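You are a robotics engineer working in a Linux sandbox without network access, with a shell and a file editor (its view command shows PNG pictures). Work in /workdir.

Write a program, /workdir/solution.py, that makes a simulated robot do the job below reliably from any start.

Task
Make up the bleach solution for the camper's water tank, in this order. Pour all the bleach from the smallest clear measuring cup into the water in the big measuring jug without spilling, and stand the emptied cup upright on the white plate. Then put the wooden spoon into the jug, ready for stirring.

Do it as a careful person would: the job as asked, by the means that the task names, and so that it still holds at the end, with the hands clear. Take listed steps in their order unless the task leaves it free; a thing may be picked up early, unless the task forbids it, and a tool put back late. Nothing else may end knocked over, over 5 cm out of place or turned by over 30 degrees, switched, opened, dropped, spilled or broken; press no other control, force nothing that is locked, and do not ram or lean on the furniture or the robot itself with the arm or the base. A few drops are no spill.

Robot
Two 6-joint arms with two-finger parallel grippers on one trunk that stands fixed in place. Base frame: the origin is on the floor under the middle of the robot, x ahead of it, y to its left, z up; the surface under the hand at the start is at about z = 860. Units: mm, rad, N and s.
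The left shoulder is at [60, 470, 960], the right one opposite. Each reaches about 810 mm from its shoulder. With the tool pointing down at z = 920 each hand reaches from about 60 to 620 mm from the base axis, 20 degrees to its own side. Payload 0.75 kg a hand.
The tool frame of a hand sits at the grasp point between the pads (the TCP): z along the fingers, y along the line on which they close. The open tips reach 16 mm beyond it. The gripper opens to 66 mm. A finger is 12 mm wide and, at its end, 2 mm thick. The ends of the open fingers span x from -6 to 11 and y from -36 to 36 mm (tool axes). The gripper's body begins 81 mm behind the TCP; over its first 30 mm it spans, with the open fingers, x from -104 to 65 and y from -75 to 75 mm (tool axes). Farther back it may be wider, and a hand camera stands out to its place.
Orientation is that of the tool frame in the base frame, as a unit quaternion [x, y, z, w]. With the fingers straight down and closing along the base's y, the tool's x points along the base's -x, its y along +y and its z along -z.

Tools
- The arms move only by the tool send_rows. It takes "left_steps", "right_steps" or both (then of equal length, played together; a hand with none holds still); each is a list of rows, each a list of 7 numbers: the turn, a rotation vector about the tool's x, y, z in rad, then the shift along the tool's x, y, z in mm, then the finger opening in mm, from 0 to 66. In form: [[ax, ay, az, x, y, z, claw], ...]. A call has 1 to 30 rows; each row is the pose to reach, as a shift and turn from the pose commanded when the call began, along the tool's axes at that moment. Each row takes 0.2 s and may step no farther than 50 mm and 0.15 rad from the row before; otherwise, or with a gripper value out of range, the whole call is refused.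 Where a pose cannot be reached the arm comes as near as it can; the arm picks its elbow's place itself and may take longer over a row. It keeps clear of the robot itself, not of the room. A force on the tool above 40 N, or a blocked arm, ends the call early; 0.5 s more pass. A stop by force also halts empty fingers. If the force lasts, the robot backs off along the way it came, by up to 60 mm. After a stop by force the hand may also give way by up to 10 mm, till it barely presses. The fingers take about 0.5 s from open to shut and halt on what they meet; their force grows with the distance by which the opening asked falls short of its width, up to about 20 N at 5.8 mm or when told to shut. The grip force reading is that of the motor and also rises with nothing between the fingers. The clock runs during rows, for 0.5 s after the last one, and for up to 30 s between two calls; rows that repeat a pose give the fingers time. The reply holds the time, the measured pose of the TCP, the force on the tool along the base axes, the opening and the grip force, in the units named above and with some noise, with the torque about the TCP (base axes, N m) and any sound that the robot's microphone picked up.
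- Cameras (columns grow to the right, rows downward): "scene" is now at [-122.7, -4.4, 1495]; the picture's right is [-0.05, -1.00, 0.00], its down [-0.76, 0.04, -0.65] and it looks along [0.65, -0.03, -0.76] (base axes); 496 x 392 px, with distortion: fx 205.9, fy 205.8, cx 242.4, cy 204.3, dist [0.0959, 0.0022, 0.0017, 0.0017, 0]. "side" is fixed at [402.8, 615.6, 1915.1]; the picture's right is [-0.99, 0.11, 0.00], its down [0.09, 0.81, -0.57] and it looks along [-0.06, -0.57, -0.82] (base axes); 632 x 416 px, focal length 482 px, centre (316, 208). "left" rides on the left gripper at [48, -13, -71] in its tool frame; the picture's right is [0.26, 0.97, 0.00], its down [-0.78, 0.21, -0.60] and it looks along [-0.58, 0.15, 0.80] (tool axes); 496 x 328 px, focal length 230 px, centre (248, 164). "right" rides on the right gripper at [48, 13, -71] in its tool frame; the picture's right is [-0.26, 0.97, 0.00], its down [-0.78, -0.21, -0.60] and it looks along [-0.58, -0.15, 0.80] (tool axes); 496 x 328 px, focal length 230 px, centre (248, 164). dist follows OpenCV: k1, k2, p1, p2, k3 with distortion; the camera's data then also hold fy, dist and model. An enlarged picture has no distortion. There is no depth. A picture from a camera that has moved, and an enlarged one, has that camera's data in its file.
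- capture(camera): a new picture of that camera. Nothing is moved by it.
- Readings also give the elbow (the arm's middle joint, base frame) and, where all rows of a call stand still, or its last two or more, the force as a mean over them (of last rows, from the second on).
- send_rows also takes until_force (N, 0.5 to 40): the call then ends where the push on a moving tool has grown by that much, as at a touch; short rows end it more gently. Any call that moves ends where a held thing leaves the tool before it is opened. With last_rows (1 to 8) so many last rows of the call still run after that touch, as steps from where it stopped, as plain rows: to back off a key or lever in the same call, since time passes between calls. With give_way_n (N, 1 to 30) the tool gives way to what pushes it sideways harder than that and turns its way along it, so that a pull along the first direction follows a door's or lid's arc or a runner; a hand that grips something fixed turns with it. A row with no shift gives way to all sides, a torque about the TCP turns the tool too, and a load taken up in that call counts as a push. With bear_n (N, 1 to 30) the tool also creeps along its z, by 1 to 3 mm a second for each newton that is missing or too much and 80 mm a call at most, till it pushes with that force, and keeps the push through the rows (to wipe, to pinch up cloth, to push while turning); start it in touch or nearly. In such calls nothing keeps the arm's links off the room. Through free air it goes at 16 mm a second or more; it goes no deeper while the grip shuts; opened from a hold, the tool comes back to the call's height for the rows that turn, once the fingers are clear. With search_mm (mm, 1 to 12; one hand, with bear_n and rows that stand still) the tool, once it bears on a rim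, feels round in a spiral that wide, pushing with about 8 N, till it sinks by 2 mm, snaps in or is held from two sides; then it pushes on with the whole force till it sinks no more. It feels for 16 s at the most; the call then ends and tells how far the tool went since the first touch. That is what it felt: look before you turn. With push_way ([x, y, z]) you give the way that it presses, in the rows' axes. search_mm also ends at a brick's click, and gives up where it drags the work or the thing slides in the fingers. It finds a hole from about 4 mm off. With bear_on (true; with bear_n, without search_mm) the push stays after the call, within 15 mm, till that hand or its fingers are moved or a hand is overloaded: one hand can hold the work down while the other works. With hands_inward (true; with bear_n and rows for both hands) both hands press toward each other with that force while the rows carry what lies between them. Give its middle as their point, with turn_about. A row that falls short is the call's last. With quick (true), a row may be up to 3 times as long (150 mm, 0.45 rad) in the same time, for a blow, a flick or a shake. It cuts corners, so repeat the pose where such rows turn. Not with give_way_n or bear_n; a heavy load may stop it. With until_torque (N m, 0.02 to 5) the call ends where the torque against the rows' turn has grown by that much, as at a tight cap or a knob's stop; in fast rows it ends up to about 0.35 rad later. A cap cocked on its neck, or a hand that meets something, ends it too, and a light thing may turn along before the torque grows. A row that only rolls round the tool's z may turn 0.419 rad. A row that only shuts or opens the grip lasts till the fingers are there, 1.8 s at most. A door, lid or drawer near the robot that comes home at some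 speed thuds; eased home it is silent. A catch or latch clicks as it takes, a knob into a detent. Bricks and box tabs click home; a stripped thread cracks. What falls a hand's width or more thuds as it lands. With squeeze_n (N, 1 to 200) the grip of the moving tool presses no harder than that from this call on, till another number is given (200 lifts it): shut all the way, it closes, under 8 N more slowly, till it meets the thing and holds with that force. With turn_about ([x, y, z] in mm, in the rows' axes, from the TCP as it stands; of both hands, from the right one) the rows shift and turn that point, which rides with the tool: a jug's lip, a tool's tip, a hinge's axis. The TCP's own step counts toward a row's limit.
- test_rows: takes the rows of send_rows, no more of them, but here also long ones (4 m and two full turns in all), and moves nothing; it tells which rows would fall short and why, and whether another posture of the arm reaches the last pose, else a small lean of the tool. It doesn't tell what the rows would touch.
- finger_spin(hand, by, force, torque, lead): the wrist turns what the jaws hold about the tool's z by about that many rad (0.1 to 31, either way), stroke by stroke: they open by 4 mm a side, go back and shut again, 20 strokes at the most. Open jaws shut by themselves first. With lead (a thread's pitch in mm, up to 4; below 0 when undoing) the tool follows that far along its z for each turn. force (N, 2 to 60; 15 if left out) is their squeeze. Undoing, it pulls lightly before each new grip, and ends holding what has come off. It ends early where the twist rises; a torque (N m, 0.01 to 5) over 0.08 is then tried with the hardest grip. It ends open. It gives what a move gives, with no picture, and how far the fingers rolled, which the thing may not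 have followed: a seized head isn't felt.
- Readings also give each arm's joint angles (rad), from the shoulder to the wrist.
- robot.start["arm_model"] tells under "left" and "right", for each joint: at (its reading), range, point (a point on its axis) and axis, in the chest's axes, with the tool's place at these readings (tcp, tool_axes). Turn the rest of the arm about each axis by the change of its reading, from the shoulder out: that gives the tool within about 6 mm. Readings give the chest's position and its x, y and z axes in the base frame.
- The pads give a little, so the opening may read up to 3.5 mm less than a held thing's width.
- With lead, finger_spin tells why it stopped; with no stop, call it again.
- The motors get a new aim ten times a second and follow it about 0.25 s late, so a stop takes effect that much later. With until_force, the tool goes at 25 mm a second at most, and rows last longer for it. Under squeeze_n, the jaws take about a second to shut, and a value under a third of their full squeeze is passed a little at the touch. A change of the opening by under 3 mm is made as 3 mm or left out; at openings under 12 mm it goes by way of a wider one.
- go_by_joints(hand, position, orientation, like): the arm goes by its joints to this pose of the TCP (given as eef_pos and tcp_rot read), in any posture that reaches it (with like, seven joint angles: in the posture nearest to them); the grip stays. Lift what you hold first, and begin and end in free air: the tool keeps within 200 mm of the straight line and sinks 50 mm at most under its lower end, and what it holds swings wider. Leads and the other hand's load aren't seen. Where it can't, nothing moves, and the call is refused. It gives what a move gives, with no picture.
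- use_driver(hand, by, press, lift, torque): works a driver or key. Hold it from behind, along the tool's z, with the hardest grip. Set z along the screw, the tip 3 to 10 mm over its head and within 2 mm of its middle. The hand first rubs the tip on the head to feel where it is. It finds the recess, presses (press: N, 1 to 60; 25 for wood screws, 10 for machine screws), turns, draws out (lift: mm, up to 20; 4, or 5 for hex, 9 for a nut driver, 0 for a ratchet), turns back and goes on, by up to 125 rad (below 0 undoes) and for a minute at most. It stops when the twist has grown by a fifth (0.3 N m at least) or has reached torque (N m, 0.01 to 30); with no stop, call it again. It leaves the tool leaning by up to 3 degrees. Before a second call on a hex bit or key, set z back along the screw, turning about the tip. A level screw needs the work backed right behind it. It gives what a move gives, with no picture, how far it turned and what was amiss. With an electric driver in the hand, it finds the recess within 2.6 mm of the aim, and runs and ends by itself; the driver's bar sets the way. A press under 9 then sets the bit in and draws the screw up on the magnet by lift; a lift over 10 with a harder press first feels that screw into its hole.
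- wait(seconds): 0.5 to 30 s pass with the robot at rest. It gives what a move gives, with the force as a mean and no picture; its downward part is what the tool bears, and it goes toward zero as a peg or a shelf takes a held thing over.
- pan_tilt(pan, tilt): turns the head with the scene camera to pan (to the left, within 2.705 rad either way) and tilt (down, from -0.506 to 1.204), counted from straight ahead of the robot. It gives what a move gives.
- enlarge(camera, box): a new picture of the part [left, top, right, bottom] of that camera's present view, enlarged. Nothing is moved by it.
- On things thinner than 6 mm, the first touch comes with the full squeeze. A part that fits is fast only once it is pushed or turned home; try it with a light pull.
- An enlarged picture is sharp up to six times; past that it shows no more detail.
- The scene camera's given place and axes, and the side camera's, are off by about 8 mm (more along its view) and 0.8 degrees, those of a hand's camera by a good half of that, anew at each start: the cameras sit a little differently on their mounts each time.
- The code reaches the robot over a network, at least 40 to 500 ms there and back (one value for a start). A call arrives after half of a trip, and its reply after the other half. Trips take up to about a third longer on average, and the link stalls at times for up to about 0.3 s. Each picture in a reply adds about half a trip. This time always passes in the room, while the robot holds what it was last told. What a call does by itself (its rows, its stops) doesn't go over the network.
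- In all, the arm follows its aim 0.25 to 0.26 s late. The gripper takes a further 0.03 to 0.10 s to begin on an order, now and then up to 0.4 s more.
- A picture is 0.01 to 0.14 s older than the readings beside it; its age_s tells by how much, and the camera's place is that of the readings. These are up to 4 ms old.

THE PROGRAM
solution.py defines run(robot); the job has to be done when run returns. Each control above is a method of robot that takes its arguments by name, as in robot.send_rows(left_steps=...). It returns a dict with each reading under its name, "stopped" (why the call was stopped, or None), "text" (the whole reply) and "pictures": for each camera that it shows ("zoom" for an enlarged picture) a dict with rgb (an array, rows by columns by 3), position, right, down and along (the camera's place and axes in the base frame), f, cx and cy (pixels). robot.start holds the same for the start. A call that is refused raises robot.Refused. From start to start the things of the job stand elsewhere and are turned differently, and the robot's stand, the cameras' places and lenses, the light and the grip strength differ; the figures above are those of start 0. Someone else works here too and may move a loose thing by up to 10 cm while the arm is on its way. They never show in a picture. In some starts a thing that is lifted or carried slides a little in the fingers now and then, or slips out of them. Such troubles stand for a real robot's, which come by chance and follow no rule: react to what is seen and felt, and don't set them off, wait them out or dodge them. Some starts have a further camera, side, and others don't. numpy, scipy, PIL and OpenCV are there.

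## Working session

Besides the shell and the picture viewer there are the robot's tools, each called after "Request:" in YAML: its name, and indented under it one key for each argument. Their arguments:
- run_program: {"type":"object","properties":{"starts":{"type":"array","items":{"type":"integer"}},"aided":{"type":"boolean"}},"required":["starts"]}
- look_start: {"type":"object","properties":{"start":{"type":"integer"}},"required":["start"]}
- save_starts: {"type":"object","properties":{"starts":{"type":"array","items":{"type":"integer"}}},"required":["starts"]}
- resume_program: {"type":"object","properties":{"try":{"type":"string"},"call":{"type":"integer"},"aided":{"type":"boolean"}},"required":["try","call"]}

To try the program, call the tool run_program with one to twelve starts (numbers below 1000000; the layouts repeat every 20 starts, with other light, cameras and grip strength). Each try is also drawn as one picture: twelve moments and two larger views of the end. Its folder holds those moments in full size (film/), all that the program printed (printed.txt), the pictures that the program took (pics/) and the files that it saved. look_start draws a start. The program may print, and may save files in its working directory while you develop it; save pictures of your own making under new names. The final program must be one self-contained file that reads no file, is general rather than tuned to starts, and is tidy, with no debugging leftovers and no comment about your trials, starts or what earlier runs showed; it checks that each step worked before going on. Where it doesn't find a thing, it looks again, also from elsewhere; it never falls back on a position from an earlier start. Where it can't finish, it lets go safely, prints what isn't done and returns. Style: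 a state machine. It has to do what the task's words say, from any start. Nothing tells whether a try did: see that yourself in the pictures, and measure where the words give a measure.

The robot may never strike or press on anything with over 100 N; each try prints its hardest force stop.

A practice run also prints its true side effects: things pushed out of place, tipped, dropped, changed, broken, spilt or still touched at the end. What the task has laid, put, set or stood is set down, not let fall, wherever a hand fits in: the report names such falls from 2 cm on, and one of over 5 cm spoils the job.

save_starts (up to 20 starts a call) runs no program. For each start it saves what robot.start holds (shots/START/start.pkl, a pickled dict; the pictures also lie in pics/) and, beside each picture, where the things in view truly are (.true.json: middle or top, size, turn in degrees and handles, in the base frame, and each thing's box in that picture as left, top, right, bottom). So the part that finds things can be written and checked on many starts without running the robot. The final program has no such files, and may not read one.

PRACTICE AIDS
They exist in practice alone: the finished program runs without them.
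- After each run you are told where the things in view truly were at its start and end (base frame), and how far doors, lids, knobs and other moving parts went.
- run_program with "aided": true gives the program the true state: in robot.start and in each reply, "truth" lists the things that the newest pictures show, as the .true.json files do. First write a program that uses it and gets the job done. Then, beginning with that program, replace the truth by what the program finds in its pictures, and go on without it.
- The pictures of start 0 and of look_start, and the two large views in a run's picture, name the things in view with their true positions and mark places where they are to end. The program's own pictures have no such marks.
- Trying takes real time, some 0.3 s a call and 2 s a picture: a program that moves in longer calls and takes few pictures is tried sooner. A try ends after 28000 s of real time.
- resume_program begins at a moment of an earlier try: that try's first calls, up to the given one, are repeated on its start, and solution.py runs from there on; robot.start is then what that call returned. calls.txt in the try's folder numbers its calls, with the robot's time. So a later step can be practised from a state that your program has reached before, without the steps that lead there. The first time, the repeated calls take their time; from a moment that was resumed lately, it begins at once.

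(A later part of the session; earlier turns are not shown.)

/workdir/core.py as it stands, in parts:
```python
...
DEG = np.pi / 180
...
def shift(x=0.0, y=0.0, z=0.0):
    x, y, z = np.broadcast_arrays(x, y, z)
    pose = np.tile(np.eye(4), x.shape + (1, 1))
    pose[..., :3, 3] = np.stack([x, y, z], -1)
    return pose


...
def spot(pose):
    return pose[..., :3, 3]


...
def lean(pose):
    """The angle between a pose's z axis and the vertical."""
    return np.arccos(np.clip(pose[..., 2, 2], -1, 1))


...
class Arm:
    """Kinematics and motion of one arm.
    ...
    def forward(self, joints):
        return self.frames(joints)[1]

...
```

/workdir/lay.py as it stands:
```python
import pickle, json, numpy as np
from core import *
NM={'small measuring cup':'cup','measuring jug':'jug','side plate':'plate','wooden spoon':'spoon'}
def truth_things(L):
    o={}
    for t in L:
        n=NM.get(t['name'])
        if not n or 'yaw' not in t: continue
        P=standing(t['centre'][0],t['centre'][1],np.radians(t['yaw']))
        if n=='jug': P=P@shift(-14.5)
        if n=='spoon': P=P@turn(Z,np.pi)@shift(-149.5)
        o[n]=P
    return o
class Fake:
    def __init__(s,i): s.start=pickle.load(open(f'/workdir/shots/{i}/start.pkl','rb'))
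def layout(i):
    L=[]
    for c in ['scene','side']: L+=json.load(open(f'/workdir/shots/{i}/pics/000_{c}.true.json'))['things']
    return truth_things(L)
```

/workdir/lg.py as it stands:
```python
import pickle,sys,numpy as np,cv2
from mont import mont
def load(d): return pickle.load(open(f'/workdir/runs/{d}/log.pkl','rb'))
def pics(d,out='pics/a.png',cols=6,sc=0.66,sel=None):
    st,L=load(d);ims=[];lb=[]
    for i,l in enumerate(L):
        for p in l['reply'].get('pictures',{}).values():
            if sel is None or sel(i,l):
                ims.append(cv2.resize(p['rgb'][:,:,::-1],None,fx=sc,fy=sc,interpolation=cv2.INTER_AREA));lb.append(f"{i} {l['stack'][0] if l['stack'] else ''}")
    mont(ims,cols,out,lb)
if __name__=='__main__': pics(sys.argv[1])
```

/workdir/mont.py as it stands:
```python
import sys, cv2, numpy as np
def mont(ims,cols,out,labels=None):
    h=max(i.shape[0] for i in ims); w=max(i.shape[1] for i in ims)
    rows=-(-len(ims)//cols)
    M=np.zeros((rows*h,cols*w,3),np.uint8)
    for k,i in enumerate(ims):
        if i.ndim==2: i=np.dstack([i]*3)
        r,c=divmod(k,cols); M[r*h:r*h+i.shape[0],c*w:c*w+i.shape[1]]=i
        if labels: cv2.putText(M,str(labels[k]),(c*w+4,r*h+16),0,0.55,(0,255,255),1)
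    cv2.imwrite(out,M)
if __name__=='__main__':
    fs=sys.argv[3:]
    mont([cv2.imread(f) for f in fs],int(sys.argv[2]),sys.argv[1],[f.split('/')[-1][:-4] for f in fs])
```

View /workdir/pics/a.png

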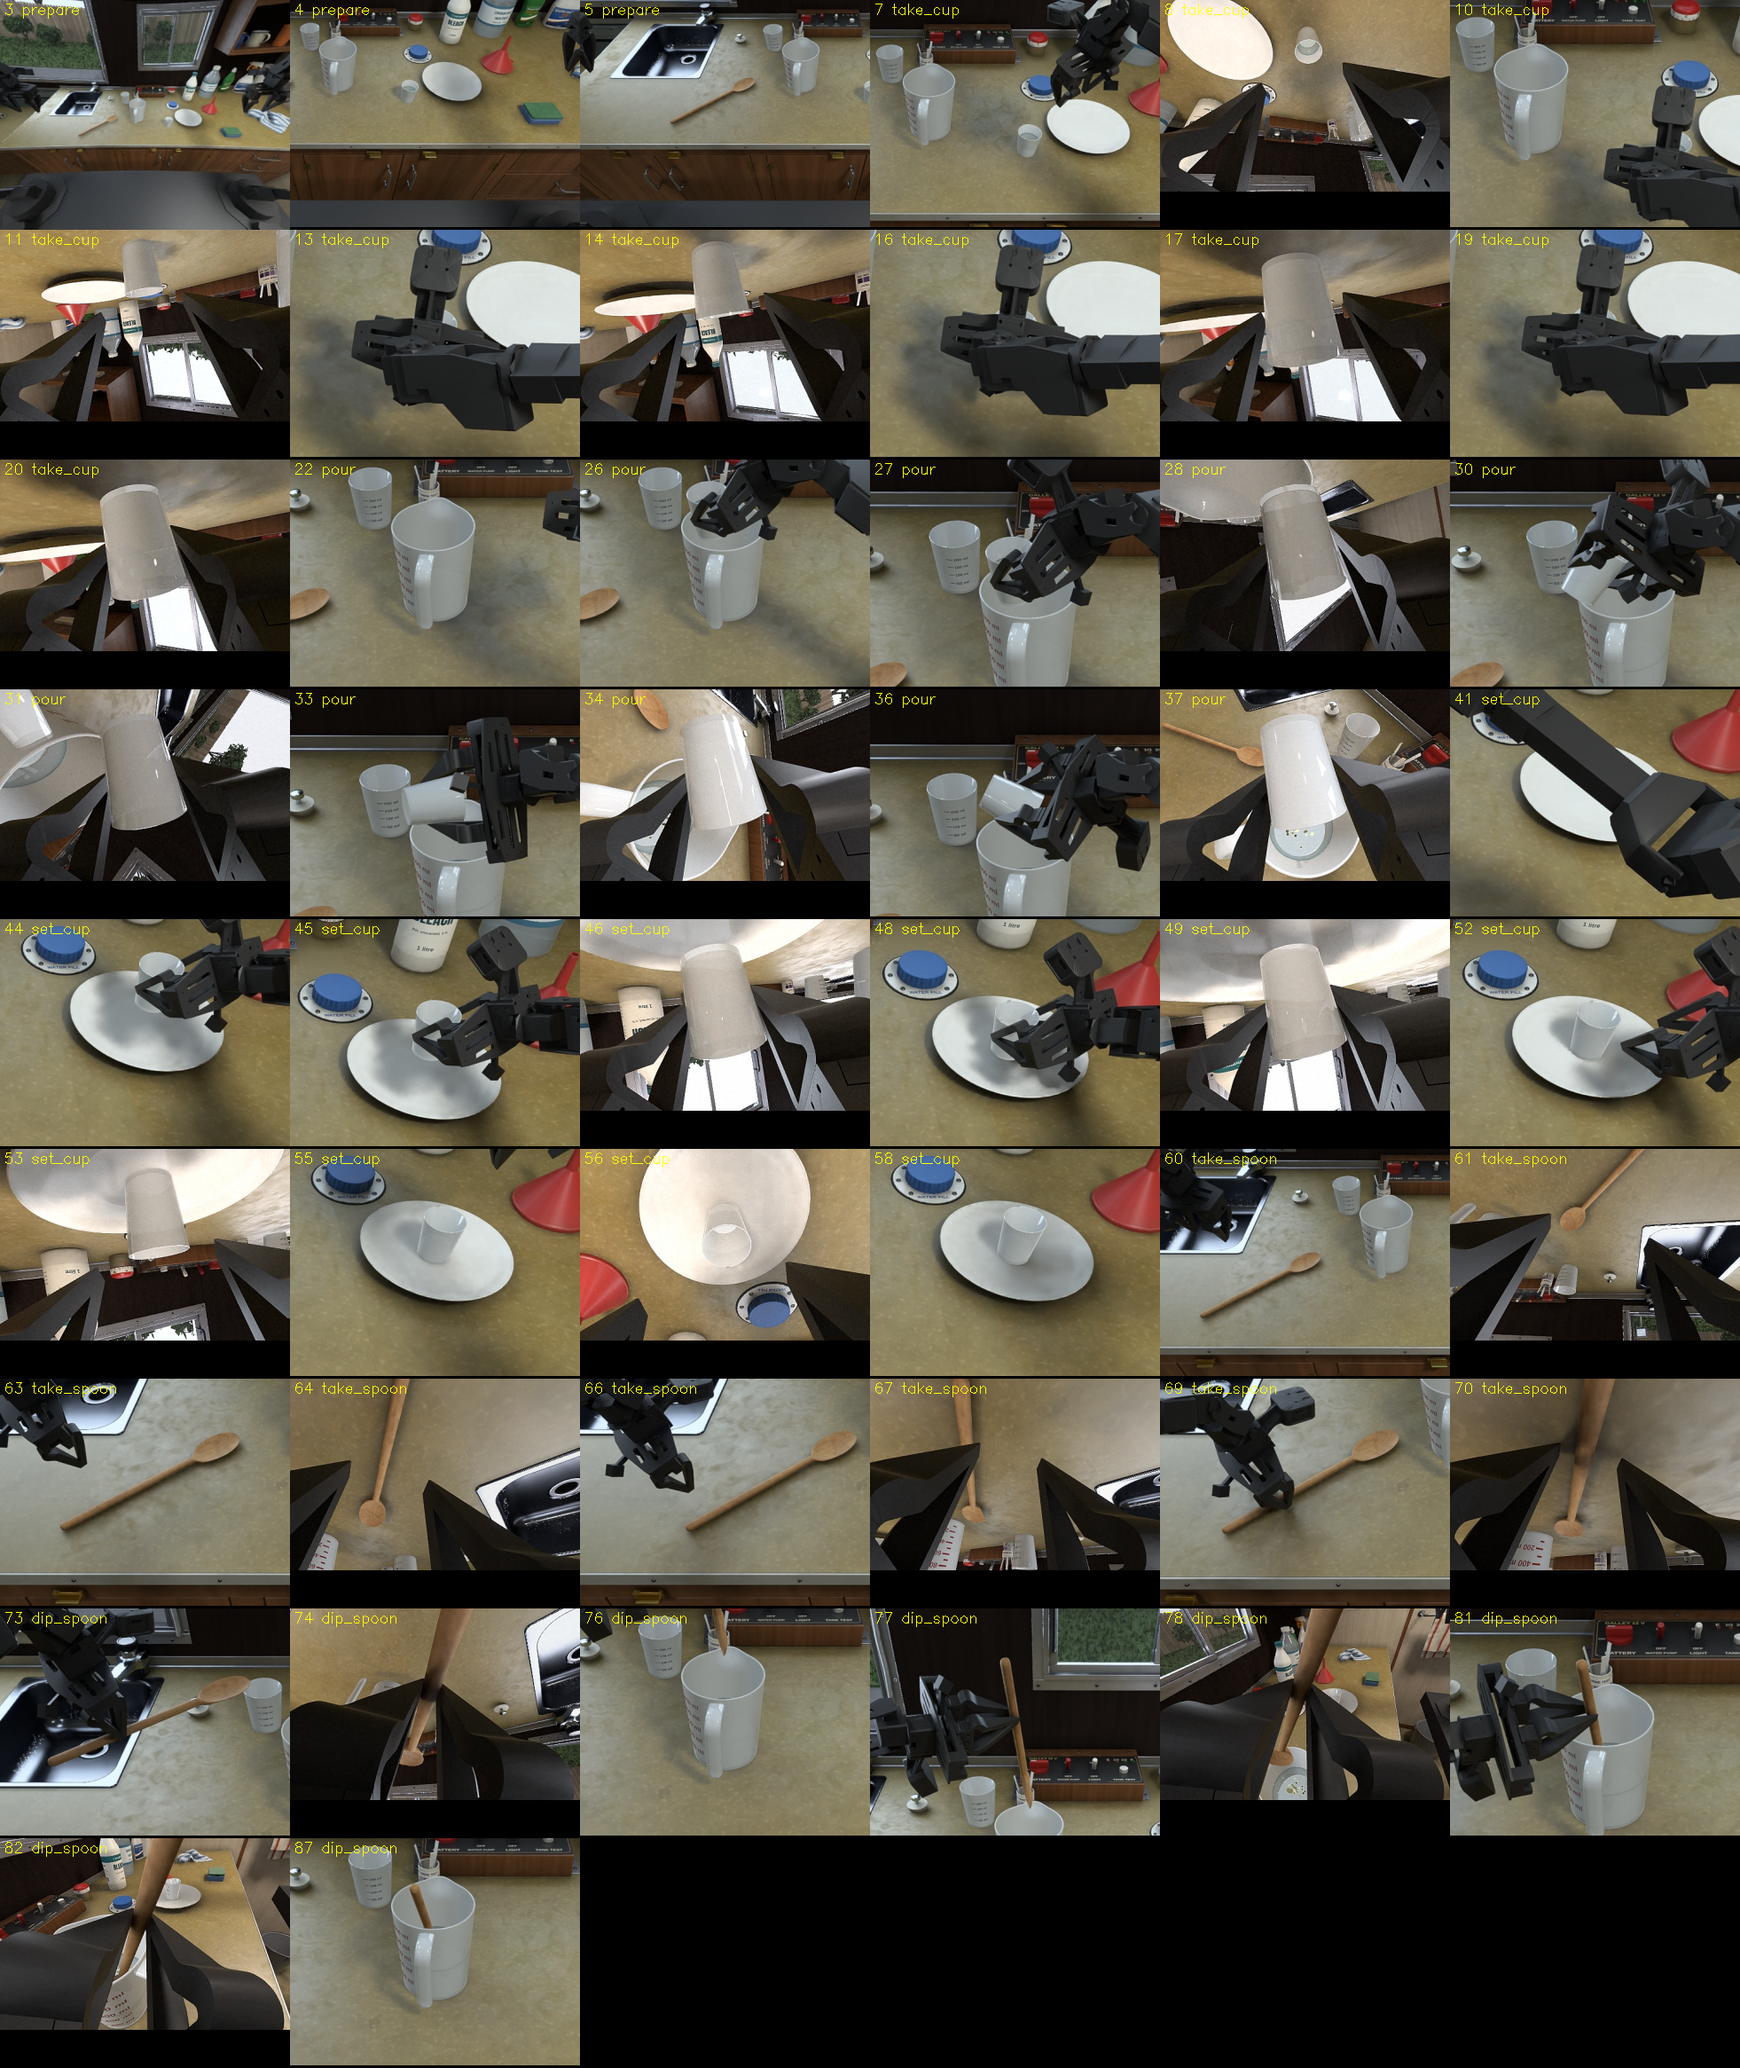

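```bash
cd /workdir; cat > tr.py <<'E'
from lg import *
from lay import *
np.set_printoptions(suppress=True,linewidth=200,precision=1)
d=sys.argv[1];st,L=load(d)
class F: start=st
A={h:Arm(F,h) for h in('right','left')}
last=None
for i,l in enumerate(L):
    r=l['reply']
    if l['call']=='send_rows':
        h=list(l['args'])[0].split('_')[0];rows=list(l['args'].values())[0]
        print(i,r['time_s'],'/'.join(l['stack'][:2]),len(rows),np.array(r[h+'_eef_pos']),'gap',r[h+'_finger_gap'],r[h+'_grip_force'],'F',np.array(r[h+'_wrist_force']).round(),r['stopped'] or '',[k for k in r if 'sound' in k or 'hear' in k])
    if l['note'][0:1]==('held',) and 'truth' in r and l['args'].get('camera')==l['note'][2]:
        n,h=l['note'][1:];t=l['truth'][n];T=A[h].forward(l['readings'][h])@l['hold']
        c=spot(T@(shift(z=31) if n=='cup' else shift(149.5,0,8)))
        print('     held',n,'true-exp',np.array(t['centre'])-c,'tilt',t.get('tilt'),'exp %.0f'%(lean(T)/DEG))
E
python3 tr.py 004_start1
```

```text
6 6.7 take_cup/travel 9 [ 435.7 -240.5 1090.5] gap 66.0 0.1 F [-13.  -9.  -8.]  []
9 11.4 take_cup/travel 15 [ 418.2 -169.5  962.4] gap 66.0 0.1 F [1. 2. 5.]  []
12 13.9 take_cup/slide 6 [ 468.2 -184.9  929.1] gap 66.0 0.2 F [-10. -10.   3.]  []
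15 16.7 take_cup/slide 7 [ 505.6 -200.5  898.9] gap 66.0 0.1 F [-11.  -9.   2.]  []
18 18.6 take_cup/grip 2 [ 506.8 -199.9  898.7] gap 46.4 32.3 F [-8. -9.  3.]  []
     held cup true-exp [1. 1. 1.] tilt 3 exp 0
21 22.1 pour/slide 11 [ 505.8 -200.2 1068.3] gap 46.4 32.2 F [ 1. -1. -9.]  []
23 27.0 pour/slide 19 [ 554.9   45.5 1057.6] gap 46.4 32.1 F [-25. -22.  -9.]  []
24 28.3 pour/slide 3 [ 554.1   45.7 1072. ] gap 46.4 31.7 F [ -7.  -7. -10.]  []
25 29.7 pour/slide 3 [ 551.7   46.8 1063.4] gap 46.4 32.2 F [ 9.  7. -3.]  []
     held cup true-exp [-0.2  2.  -0.8] tilt 3 exp 2
29 34.3 pour/move 15 [ 555.8   63.1 1060.5] gap 46.4 31.4 F [-23. -20.  -8.]  []
     held cup true-exp [-1.   1.9 -2.8] tilt 46 exp 49
32 38.6 pour/move 15 [ 574.7   51.4 1061.8] gap 46.4 32.0 F [15. 15.  5.]  []
     held cup true-exp [-0.4  1.4 -3.2] tilt 91 exp 94
35 42.5 pour/move 13 [ 586.4   39.  1059.3] gap 46.4 31.0 F [8. 7. 4.]  []
     held cup true-exp [-1.8  3.3 -3.7] tilt 116 exp 116
39 52.6 pour/move 30 [ 549.8   56.  1076.8] gap 46.4 31.8 F [-6. -4. -9.]  []
40 54.5 pour/move 6 [ 554.1   46.8 1067. ] gap 46.4 31.7 F [24. 23.  5.]  []
42 58.9 set_cup/slide 17 [ 580.5 -362.2 1074.7] gap 46.4 31.6 F [16.  1.  2.]  []
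43 61.0 set_cup/slide 7 [ 580.1 -362.2  947. ] gap 46.4 31.5 F [3. 0. 5.]  []
     held cup true-exp [ 0.3  1.3 -0.7] tilt 4 exp 1
47 64.2 set_cup/slide 8 [ 580.8 -363.1  907.3] gap 46.4 31.4 F [ 0. -0.  7.]  []
     held cup true-exp [-1.1  2.  -1.9] tilt 4 exp 1
50 66.2 set_cup/grip 2 [ 580.  -362.5  902.7] gap 66.0 0.1 F [0. 1. 3.]  []
51 68.3 set_cup/slide 7 [ 517.2 -400.6  956.1] gap 66.0 0.0 F [14.  2. -4.]  []
54 72.5 set_cup/travel 14 [ 497.5 -379.6 1094.5] gap 66.0 0.1 F [-16.  -4. -10.]  []
57 75.4 set_cup/travel 8 [ 298.1 -469.9 1180.1] gap 66.0 0.1 F [10.  1.  9.]  []
59 77.9 take_spoon/travel 7 [ 422.1  343.5 1089.7] gap 66.0 0.0 F [2. 0. 6.]  []
62 80.7 take_spoon/travel 6 [441.8 383.6 989. ] gap 44.0 0.2 F [ 3. -2.  7.]  []
65 83.2 take_spoon/slide 6 [453.9 370.2 925.9] gap 44.0 0.0 F [1. 1. 6.]  []
68 86.9 take_spoon/slide 12 [466.1 297.9 878.6] gap 44.0 0.3 F [-14.  10.  12.]  []
71 88.8 take_spoon/grip 2 [466.5 291.5 878.2] gap 10.8 32.2 F [-15.   5.   5.]  []
72 91.5 dip_spoon/slide 10 [ 467.   292.8 1096.5] gap 10.8 32.0 F [-14.   6. -10.]  []
     held spoon true-exp [-2.7 -0.6 -2.2] tilt 2 exp 1
75 97.7 dip_spoon/move 24 [ 527.9   57.4 1222. ] gap 10.8 32.0 F [-15.  10.  -6.]  []
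     held spoon true-exp [ 0.1 -2.8  2.9] tilt 103 exp 100
79 100.0 dip_spoon/slide 3 [ 525.1   56.3 1221.1] gap 10.8 32.2 F [10. -6.  0.]  []
80 103.1 dip_spoon/slide 12 [ 523.    56.4 1057.7] gap 10.8 31.8 F [ 3. -2.  5.]  []
     held spoon true-exp [-1.3 -3.7  0.6] tilt 102 exp 100
83 105.0 dip_spoon/grip 2 [ 522.9   56.7 1057.1] gap 43.6 0.1 F [ 2. -1.  4.]  []
84 106.9 dip_spoon/slide 6 [ 500.8  113.  1057.8] gap 43.6 0.1 F [15. -9. -4.]  []
85 113.6 dip_spoon/travel 30 [ 333.   401.6 1175.8] gap 43.6 0.2 F [ 0. -1. -8.]  []
86 115.2 dip_spoon/travel 4 [ 299.5  472.4 1181.5] gap 43.6 0.0 F [-0. -1. -9.]  []
```

Request:
run_program:
  starts: [2,3,4,5,6,7,8,9]
  aided: true

```text
start 2: the program ran to its end; ended at 87 s after 72 calls; force stops 0; side effects: none; picture: runs/005_start2/film.png
truly, at the start (base frame, mm): small measuring cup middle [543.0, -135.0, 891.0], turned -172.0 degrees; measuring jug middle [572.0, 10.0, 932.0], turned 108.0 degrees; side plate middle [416.0, -290.0, 870.0], turned -98.0 degrees; wooden spoon middle [500.0, 244.0, 868.0], turned -5.0 degrees; sponge middle [430.0, -600.0, 876.0]; inner sink cupboard door turn button middle [347.0, 429.0, 777.0], turned to 0.0 degrees (shut 0.0, open 90.0); outer sink cupboard door turn button middle [347.0, 601.0, 777.0], turned to 0.0 degrees (shut 0.0, open 90.0); tank cupboard door turn button middle [347.0, -256.0, 777.0], turned to 0.0 degrees (shut 0.0, open 90.0)
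truly, at the end (base frame, mm): small measuring cup middle [416.0, -280.0, 897.0], turned -151.0 degrees; measuring jug middle [572.0, 10.0, 932.0], turned 108.0 degrees; side plate middle [416.0, -290.0, 870.0], turned -98.0 degrees; wooden spoon middle [496.0, 250.0, 868.0], turned -3.0 degrees; inner sink cupboard door turn button middle [347.0, 429.0, 777.0], turned to 0.0 degrees (shut 0.0, open 90.0); sponge middle [430.0, -600.0, 876.0]; sample cup middle [775.0, 103.0, 904.0], turned -82.0 degrees; pump cupboard door turn button middle [347.0, -84.0, 777.0], turned to 0.0 degrees (shut 0.0, open 90.0); outer sink cupboard door turn button middle [347.0, 601.0, 777.0], turned to 0.0 degrees (shut 0.0, open 90.0); sink plug middle [850.0, 300.0, 878.0], turned -90.0 degrees; chlorine test strip middle [817.0, 17.0, 905.0], turned 170.0 degrees
truly, parts that move: inner sink cupboard door turn button turns from 0 (shut) to 90 (open) degrees: 0 at the start, 0 to 0 on the way, 0 at the end; outer sink cupboard door turn button turns from 0 (shut) to 90 (open) degrees: 0 at the start, 0 to 0 on the way, 0 at the end; tank cupboard door turn button turns from 0 (shut) to 90 (open) degrees: 0 at the start, 0 to 0 on the way, 0 at the end; pump cupboard door turn button turns from 0 (shut) to 90 (open) degrees: 0 at the start, 0 to 0 on the way, 0 at the end; light switch turns from 0 (shut) to 50 (open) degrees: -0 at the start, -0 to -0 on the way, -0 at the end; tank test button slides from 0 (shut) to 4 (open) mm: -0 at the start, -0 to -0 on the way, -0 at the end; water pump switch turns from 0 (shut) to 50 (open) degrees: -0 at the start, -0 to -0 on the way, -0 at the end; battery switch turns from 0 (shut) to 90 (open) degrees: 90 at the start, 90 to 90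 on the way, 90 at the end
lf.move(self.solve(line(self.tool, tool)[1:]), speed, learn)
    ~~~~~~~~~^^^^^^^^^^^^^^^^^^^^^^^^^^^^^^^^^^^^^^^^^^^^^^^^^^^^^
  File "solution.py", line 257, in move
    self.send(self.forward(np.array(aims)))
    ~~~~~~~~~^^^^^^^^^^^^^^^^^^^^^^^^^^^^^^
  File "solution.py", line 291, in send
    self.check(self.robot.send_rows(**{f"{self.hand}_steps": steps}))
    ~~~~~~~~~~^^^^^^^^^^^^^^^^^^^^^^^^^^^^^^^^^^^^^^^^^^^^^^^^^^^^^^^
  File "solution.py", line 297, in check
    raise Setback(f"the {self.hand} arm was stopped: {reply['stopped']}")
<run_path>.Setback: the left arm was stopped: stopped in row 5 (left hand): the held thing left the tool; the commanded pose is now the measured one

cpu 1 s

start 3: the program ran to its end; ended at 122 s after 86 calls; force stops 0; side effects: none; picture: runs/005_start3/film.png
truly, at the start (base frame, mm): small measuring cup middle [447.0, -65.0, 891.0], turned 60.0 degrees; measuring jug middle [460.0, 93.0, 932.0], turned -70.0 degrees; side plate middle [341.0, -347.0, 870.0], turned 36.0 degrees; wooden spoon middle [370.0, 293.0, 868.0], turned 173.0 degrees; sponge middle [330.0, -600.0, 876.0]; inner sink cupboard door turn button middle [247.0, 429.0, 777.0], turned to 0.0 degrees (shut 0.0, open 90.0); funnel middle [590.0, -580.0, 922.0], turned -70.0 degrees; outer sink cupboard door turn button middle [247.0, 601.0, 777.0], turned to 0.0 degrees (shut 0.0, open 90.0); tank cupboard door turn button middle [247.0, -256.0, 777.0], turned to 0.0 degrees (shut 0.0, open 90.0)
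truly, at the end (base frame, mm): small measuring cup middle [342.0, -340.0, 897.0], turned 131.0 degrees; measuring jug middle [460.0, 93.0, 932.0], turned -70.0 degrees; side plate middle [341.0, -347.0, 870.0], turned 36.0 degrees; wooden spoon middle [418.0, 87.0, 993.0], turned 37.0 degrees; sponge middle [330.0, -600.0, 876.0]; inner sink cupboard door turn button middle [247.0, 429.0, 777.0], turned to 0.0 degrees (shut 0.0, open 90.0); funnel middle [590.0, -580.0, 922.0], turned -70.0 degrees; outer sink cupboard door turn button middle [247.0, 601.0, 777.0], turned to 0.0 degrees (shut 0.0, open 90.0)
truly, parts that move: inner sink cupboard door turn button turns from 0 (shut) to 90 (open) degrees: 0 at the start, 0 to 0 on the way, 0 at the end; outer sink cupboard door turn button turns from 0 (shut) to 90 (open) degrees: 0 at the start, 0 to 0 on the way, 0 at the end; tank cupboard door turn button turns from 0 (shut) to 90 (open) degrees: 0 at the start, 0 to 0 on the way, 0 at the end; pump cupboard door turn button turns from 0 (shut) to 90 (open) degrees: 0 at the start, 0 to 0 on the way, 0 at the end; water pump switch turns from 0 (shut) to 50 (open) degrees: -0 at the start, -0 to -0 on the way, -0 at the end; light switch turns from 0 (shut) to 50 (open) degrees: -0 at the start, -0 to -0 on the way, -0 at the end; battery switch turns from 0 (shut) to 90 (open) degrees: 90 at the start, 90 to 90 on the way, 90 at the end; tank test button slides from 0 (shut) to 4 (open) mm: -0 at the start, -0 to -0 on the way, -0 at the end
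cpu 2 s

start 4: the program ran to its end; ended at 47 s after 39 calls; force stops 0; side effects: dose cup tipped; dose cup was dropped, not set down; picture: runs/005_start4/film.png
truly, at the start (base frame, mm): small measuring cup middle [620.0, -90.0, 891.0], turned -117.0 degrees; measuring jug middle [493.0, 116.0, 932.0], turned 102.0 degrees; side plate middle [608.0, -350.0, 870.0], turned 93.0 degrees; wooden spoon middle [577.0, 300.0, 868.0], turned -19.0 degrees; sponge middle [480.0, -600.0, 876.0]; inner sink cupboard door turn button middle [397.0, 429.0, 777.0], turned to 0.0 degrees (shut 0.0, open 90.0); outer sink cupboard door turn button middle [397.0, 601.0, 777.0], turned to 0.0 degrees (shut 0.0, open 90.0); tank cupboard door turn button middle [397.0, -256.0, 777.0], turned to 0.0 degrees (shut 0.0, open 90.0)
truly, at the end (base frame, mm): small measuring cup middle [640.0, 189.0, 898.0], turned -114.0 degrees; measuring jug middle [493.0, 116.0, 932.0], turned 102.0 degrees; side plate middle [608.0, -350.0, 870.0], turned 93.0 degrees; wooden spoon middle [577.0, 300.0, 868.0], turned -19.0 degrees; pump cupboard door turn button middle [397.0, -84.0, 777.0], turned to 0.0 degrees (shut 0.0, open 90.0); sample cup middle [825.0, 181.0, 904.0], turned -82.0 degrees; chlorine test strip middle [852.0, 76.0, 905.0], turned -70.0 degrees; chlorine test strip middle [867.0, 95.0, 905.0], turned 170.0 degrees; chlorine test strip middle [876.0, 72.0, 905.0], turned 50.0 degrees; test strip pot middle [865.0, 81.0, 885.0], turned -105.0 degrees; inner sink cupboard door turn button middle [397.0, 429.0, 777.0], turned to 0.0 degrees (shut 0.0, open 90.0); outer sink cupboard door turn button middle [397.0, 601.0, 777.0], turned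 to 0.0 degrees (shut 0.0, open 90.0)
truly, parts that move: inner sink cupboard door turn button turns from 0 (shut) to 90 (open) degrees: 0 at the start, 0 to 0 on the way, 0 at the end; outer sink cupboard door turn button turns from 0 (shut) to 90 (open) degrees: 0 at the start, 0 to 0 on the way, 0 at the end; tank cupboard door turn button turns from 0 (shut) to 90 (open) degrees: 0 at the start, 0 to 0 on the way, 0 at the end; pump cupboard door turn button turns from 0 (shut) to 90 (open) degrees: 0 at the start, 0 to 0 on the way, 0 at the end; light switch turns from 0 (shut) to 50 (open) degrees: -0 at the start, -0 to -0 on the way, -0 at the end; water pump switch turns from 0 (shut) to 50 (open) degrees: -0 at the start, -0 to -0 on the way, -0 at the end; tank test button slides from 0 (shut) to 4 (open) mm: -0 at the start, -0 to -0 on the way, -0 at the end; battery switch turns from 0 (shut) to 90 (open) degrees: 90 at the start, 90 to 90 on the way, 90 at the end
ate = state()
  File "solution.py", line 691, in pour
    arm.move(path[::-1], speed=200)
    ~~~~~~~~^^^^^^^^^^^^^^^^^^^^^^^
  File "solution.py", line 257, in move
    self.send(self.forward(np.array(aims)))
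    ~~~~~~~~~^^^^^^^^^^^^^^^^^^^^^^^^^^^^^^
  File "solution.py", line 291, in send
    self.check(self.robot.send_rows(**{f"{self.hand}_steps": steps}))
    ~~~~~~~~~~^^^^^^^^^^^^^^^^^^^^^^^^^^^^^^^^^^^^^^^^^^^^^^^^^^^^^^^
  File "solution.py", line 297, in check
    raise Setback(f"the {self.hand} arm was stopped: {reply['stopped']}")
<run_path>.Setback: the right arm was stopped: stopped in row 2 (right hand): the held thing left the tool; the commanded pose is now the measured one

cpu 1 s

start 5: the program ran to its end; ended at 129 s after 106 calls; force stops 0; side effects: none; picture: runs/005_start5/film.png
truly, at the start (base frame, mm): small measuring cup middle [617.0, -84.0, 891.0], turned 139.0 degrees; measuring jug middle [472.0, 2.0, 932.0], turned -87.0 degrees; side plate middle [543.0, -343.0, 870.0], turned 47.0 degrees; wooden spoon middle [635.0, 242.0, 868.0], turned 157.0 degrees; sponge middle [480.0, -600.0, 876.0]; inner sink cupboard door turn button middle [397.0, 429.0, 777.0], turned to 0.0 degrees (shut 0.0, open 90.0); outer sink cupboard door turn button middle [397.0, 601.0, 777.0], turned to 0.0 degrees (shut 0.0, open 90.0); tank cupboard door turn button middle [397.0, -256.0, 777.0], turned to 0.0 degrees (shut 0.0, open 90.0)
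truly, at the end (base frame, mm): small measuring cup middle [539.0, -329.0, 897.0], turned 74.0 degrees; measuring jug middle [472.0, 2.0, 932.0], turned -86.0 degrees; side plate middle [543.0, -343.0, 870.0], turned 47.0 degrees; wooden spoon middle [509.0, 35.0, 992.0], turned -148.0 degrees; sponge middle [480.0, -600.0, 876.0]; inner sink cupboard door turn button middle [397.0, 429.0, 777.0], turned to 0.0 degrees (shut 0.0, open 90.0); outer sink cupboard door turn button middle [397.0, 601.0, 777.0], turned to 0.0 degrees (shut 0.0, open 90.0)
truly, parts that move: inner sink cupboard door turn button turns from 0 (shut) to 90 (open) degrees: 0 at the start, 0 to 0 on the way, 0 at the end; outer sink cupboard door turn button turns from 0 (shut) to 90 (open) degrees: 0 at the start, 0 to 0 on the way, 0 at the end; tank cupboard door turn button turns from 0 (shut) to 90 (open) degrees: 0 at the start, 0 to 0 on the way, 0 at the end; pump cupboard door turn button turns from 0 (shut) to 90 (open) degrees: 0 at the start, 0 to 0 on the way, 0 at the end; tank test button slides from 0 (shut) to 4 (open) mm: -0 at the start, -0 to -0 on the way, -0 at the end; light switch turns from 0 (shut) to 50 (open) degrees: -0 at the start, -0 to -0 on the way, -0 at the end; water pump switch turns from 0 (shut) to 50 (open) degrees: -0 at the start, -0 to -0 on the way, -0 at the end; battery switch turns from 0 (shut) to 90 (open) degrees: 90 at the start, 90 to 90 on the way, 90 at the end
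cpu 5 s

start 6: the program ran to its end; ended at 134 s after 86 calls; force stops 0; side effects: none; picture: runs/005_start6/film.png
truly, at the start (base frame, mm): small measuring cup middle [380.0, -86.0, 891.0], turned 93.0 degrees; measuring jug middle [434.0, 27.0, 932.0], turned 6.0 degrees; side plate middle [458.0, -368.0, 870.0], turned -116.0 degrees; wooden spoon middle [346.0, 227.0, 868.0], turned 159.0 degrees; outer sink cupboard door turn button middle [247.0, 501.0, 777.0], turned to 0.0 degrees (shut 0.0, open 90.0); inner sink cupboard door turn button middle [247.0, 329.0, 777.0], turned to 0.0 degrees (shut 0.0, open 90.0); pump cupboard door turn button middle [247.0, -184.0, 777.0], turned to 0.0 degrees (shut 0.0, open 90.0)
truly, at the end (base frame, mm): small measuring cup middle [462.0, -364.0, 897.0], turned 11.0 degrees; measuring jug middle [434.0, 28.0, 932.0], turned 6.0 degrees; side plate middle [458.0, -368.0, 870.0], turned -116.0 degrees; wooden spoon middle [412.0, 64.0, 989.0], turned -72.0 degrees; sponge middle [330.0, -700.0, 876.0]; outer sink cupboard door turn button middle [247.0, 501.0, 777.0], turned to 0.0 degrees (shut 0.0, open 90.0); tank cupboard door turn button middle [247.0, -356.0, 777.0], turned to 0.0 degrees (shut 0.0, open 90.0); inner sink cupboard door turn button middle [247.0, 329.0, 777.0], turned to 0.0 degrees (shut 0.0, open 90.0)
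truly, parts that move: outer sink cupboard door turn button turns from 0 (shut) to 90 (open) degrees: 0 at the start, 0 to 0 on the way, 0 at the end; inner sink cupboard door turn button turns from 0 (shut) to 90 (open) degrees: 0 at the start, 0 to 0 on the way, 0 at the end; pump cupboard door turn button turns from 0 (shut) to 90 (open) degrees: 0 at the start, 0 to 0 on the way, 0 at the end; tank cupboard door turn button turns from 0 (shut) to 90 (open) degrees: 0 at the start, 0 to 0 on the way, 0 at the end; battery switch turns from 0 (shut) to 90 (open) degrees: 90 at the start, 90 to 90 on the way, 90 at the end; water pump switch turns from 0 (shut) to 50 (open) degrees: -0 at the start, -0 to -0 on the way, -0 at the end; tank test button slides from 0 (shut) to 4 (open) mm: -0 at the start, -0 to -0 on the way, -0 at the end; dial turns from 0 (shut) to 355 (open) degrees: 0 at the start, 0 to 0 on the way, 0 at the end
cpu 2 s

start 7: the program ran to its end; ended at 108 s after 87 calls; force stops 0; side effects: none; picture: runs/005_start7/film.png
truly, at the start (base frame, mm): small measuring cup middle [451.0, -83.0, 891.0], turned -94.0 degrees; measuring jug middle [482.0, 123.0, 932.0], turned 114.0 degrees; side plate middle [428.0, -267.0, 870.0], turned 55.0 degrees; wooden spoon middle [489.0, 332.0, 868.0], turned 22.0 degrees; sponge middle [430.0, -600.0, 876.0]; tank cupboard door turn button middle [347.0, -256.0, 777.0], turned to 0.0 degrees (shut 0.0, open 90.0)
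truly, at the end (base frame, mm): small measuring cup middle [433.0, -253.0, 897.0], turned -32.0 degrees; measuring jug middle [482.0, 123.0, 932.0], turned 114.0 degrees; side plate middle [428.0, -267.0, 870.0], turned 55.0 degrees; wooden spoon middle [487.0, 66.0, 994.0], turned 72.0 degrees; sponge middle [430.0, -600.0, 876.0]; inner sink cupboard door turn button middle [347.0, 429.0, 777.0], turned to 0.0 degrees (shut 0.0, open 90.0); outer sink cupboard door turn button middle [347.0, 601.0, 777.0], turned to 0.0 degrees (shut 0.0, open 90.0)
truly, parts that move: tank cupboard door turn button turns from 0 (shut) to 90 (open) degrees: 0 at the start, 0 to 0 on the way, 0 at the end; inner sink cupboard door turn button turns from 0 (shut) to 90 (open) degrees: 0 at the start, 0 to 0 on the way, 0 at the end; outer sink cupboard door turn button turns from 0 (shut) to 90 (open) degrees: 0 at the start, 0 to 0 on the way, 0 at the end; pump cupboard door turn button turns from 0 (shut) to 90 (open) degrees: 0 at the start, 0 to 0 on the way, 0 at the end
cpu 2 s

start 8: the program ran to its end; ended at 107 s after 85 calls; force stops 0; side effects: none; picture: runs/005_start8/film.png
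truly, at the start (base frame, mm): small measuring cup middle [552.0, -15.0, 891.0], turned 2.0 degrees; measuring jug middle [405.0, 75.0, 932.0], turned -115.0 degrees; side plate middle [488.0, -352.0, 870.0], turned -164.0 degrees; wooden spoon middle [530.0, 373.0, 868.0], turned 56.0 degrees; sponge middle [430.0, -600.0, 876.0]; inner sink cupboard door turn button middle [347.0, 429.0, 777.0], turned to 0.0 degrees (shut 0.0, open 90.0); outer sink cupboard door turn button middle [347.0, 601.0, 777.0], turned to 0.0 degrees (shut 0.0, open 90.0); tank cupboard door turn button middle [347.0, -256.0, 777.0], turned to 0.0 degrees (shut 0.0, open 90.0)
truly, at the end (base frame, mm): small measuring cup middle [492.0, -358.0, 897.0], turned -37.0 degrees; measuring jug middle [405.0, 75.0, 932.0], turned -115.0 degrees; side plate middle [488.0, -352.0, 870.0], turned -164.0 degrees; wooden spoon middle [383.0, 61.0, 990.0], turned 59.0 degrees; sponge middle [430.0, -600.0, 876.0]; inner sink cupboard door turn button middle [347.0, 429.0, 777.0], turned to 0.0 degrees (shut 0.0, open 90.0); outer sink cupboard door turn button middle [347.0, 601.0, 777.0], turned to 0.0 degrees (shut 0.0, open 90.0)
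truly, parts that move: inner sink cupboard door turn button turns from 0 (shut) to 90 (open) degrees: 0 at the start, 0 to 0 on the way, 0 at the end; outer sink cupboard door turn button turns from 0 (shut) to 90 (open) degrees: 0 at the start, 0 to 0 on the way, 0 at the end; tank cupboard door turn button turns from 0 (shut) to 90 (open) degrees: 0 at the start, 0 to 0 on the way, 0 at the end; pump cupboard door turn button turns from 0 (shut) to 90 (open) degrees: 0 at the start, 0 to 0 on the way, 0 at the end; light switch turns from 0 (shut) to 50 (open) degrees: -0 at the start, -0 to -0 on the way, -0 at the end; water pump switch turns from 0 (shut) to 50 (open) degrees: -0 at the start, -0 to -0 on the way, -0 at the end; tank test button slides from 0 (shut) to 4 (open) mm: -0 at the start, -0 to -0 on the way, -0 at the end; battery switch turns from 0 (shut) to 90 (open) degrees: 90 at the start, 90 to 90 on the way, 90 at the end
cpu 2 s

start 9: the program ran to its end; ended at 127 s after 105 calls; force stops 0; side effects: none; picture: runs/005_start9/film.png
truly, at the start (base frame, mm): small measuring cup middle [571.0, -12.0, 891.0], turned 83.0 degrees; measuring jug middle [565.0, 100.0, 932.0], turned 0.0 degrees; side plate middle [566.0, -334.0, 870.0], turned 103.0 degrees; wooden spoon middle [524.0, 224.0, 868.0], turned -175.0 degrees; sponge middle [430.0, -600.0, 876.0]; inner sink cupboard door turn button middle [347.0, 429.0, 777.0], turned to 0.0 degrees (shut 0.0, open 90.0); outer sink cupboard door turn button middle [347.0, 601.0, 777.0], turned to 0.0 degrees (shut 0.0, open 90.0); tank cupboard door turn button middle [347.0, -256.0, 777.0], turned to 0.0 degrees (shut 0.0, open 90.0)
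truly, at the end (base frame, mm): small measuring cup middle [558.0, -328.0, 897.0], turned 61.0 degrees; measuring jug middle [565.0, 100.0, 932.0], turned 0.0 degrees; side plate middle [566.0, -334.0, 870.0], turned 103.0 degrees; wooden spoon middle [540.0, 368.0, 868.0], turned -82.0 degrees; inner sink cupboard door turn button middle [347.0, 429.0, 777.0], turned to 0.0 degrees (shut 0.0, open 90.0); sample cup middle [775.0, 200.0, 904.0], turned -82.0 degrees; sponge middle [430.0, -600.0, 876.0]; sink plug middle [850.0, 300.0, 878.0], turned -90.0 degrees; outer sink cupboard door turn button middle [347.0, 601.0, 777.0], turned to 0.0 degrees (shut 0.0, open 90.0); chlorine test strip middle [817.0, 114.0, 905.0], turned 170.0 degrees; chlorine test strip middle [802.0, 95.0, 905.0], turned -70.0 degrees; test strip pot middle [815.0, 100.0, 885.0], turned -105.0 degrees; chlorine test strip middle [826.0, 91.0, 905.0], turned 50.0 degrees
truly, parts that move: inner sink cupboard door turn button turns from 0 (shut) to 90 (open) degrees: 0 at the start, 0 to 0 on the way, 0 at the end; outer sink cupboard door turn button turns from 0 (shut) to 90 (open) degrees: 0 at the start, 0 to 0 on the way, 0 at the end; tank cupboard door turn button turns from 0 (shut) to 90 (open) degrees: 0 at the start, 0 to 0 on the way, 0 at the end; pump cupboard door turn button turns from 0 (shut) to 90 (open) degrees: 0 at the start, 0 to 0 on the way, 0 at the end; battery switch turns from 0 (shut) to 90 (open) degrees: 90 at the start, 90 to 90 on the way, 90 at the end; tank test button slides from 0 (shut) to 4 (open) mm: -0 at the start, -0 to -0 on the way, -0 at the end; water pump switch turns from 0 (shut) to 50 (open) degrees: -0 at the start, -0 to -0 on the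 way, -0 at the end; light switch turns from 0 (shut) to 50 (open) degrees: -0 at the start, -0 to -0 on the way, -0 at the end
lf.move(self.solve(line(self.tool, tool)[1:]), speed, learn)
    ~~~~~~~~~^^^^^^^^^^^^^^^^^^^^^^^^^^^^^^^^^^^^^^^^^^^^^^^^^^^^^
  File "solution.py", line 257, in move
    self.send(self.forward(np.array(aims)))
    ~~~~~~~~~^^^^^^^^^^^^^^^^^^^^^^^^^^^^^^
  File "solution.py", line 291, in send
    self.check(self.robot.send_rows(**{f"{self.hand}_steps": steps}))
    ~~~~~~~~~~^^^^^^^^^^^^^^^^^^^^^^^^^^^^^^^^^^^^^^^^^^^^^^^^^^^^^^^
  File "solution.py", line 297, in check
    raise Setback(f"the {self.hand} arm was stopped: {reply['stopped']}")
<run_path>.Setback: the left arm was stopped: stopped in row 8 (left hand): the held thing left the tool; the commanded pose is now the measured one

cpu 3 s
```

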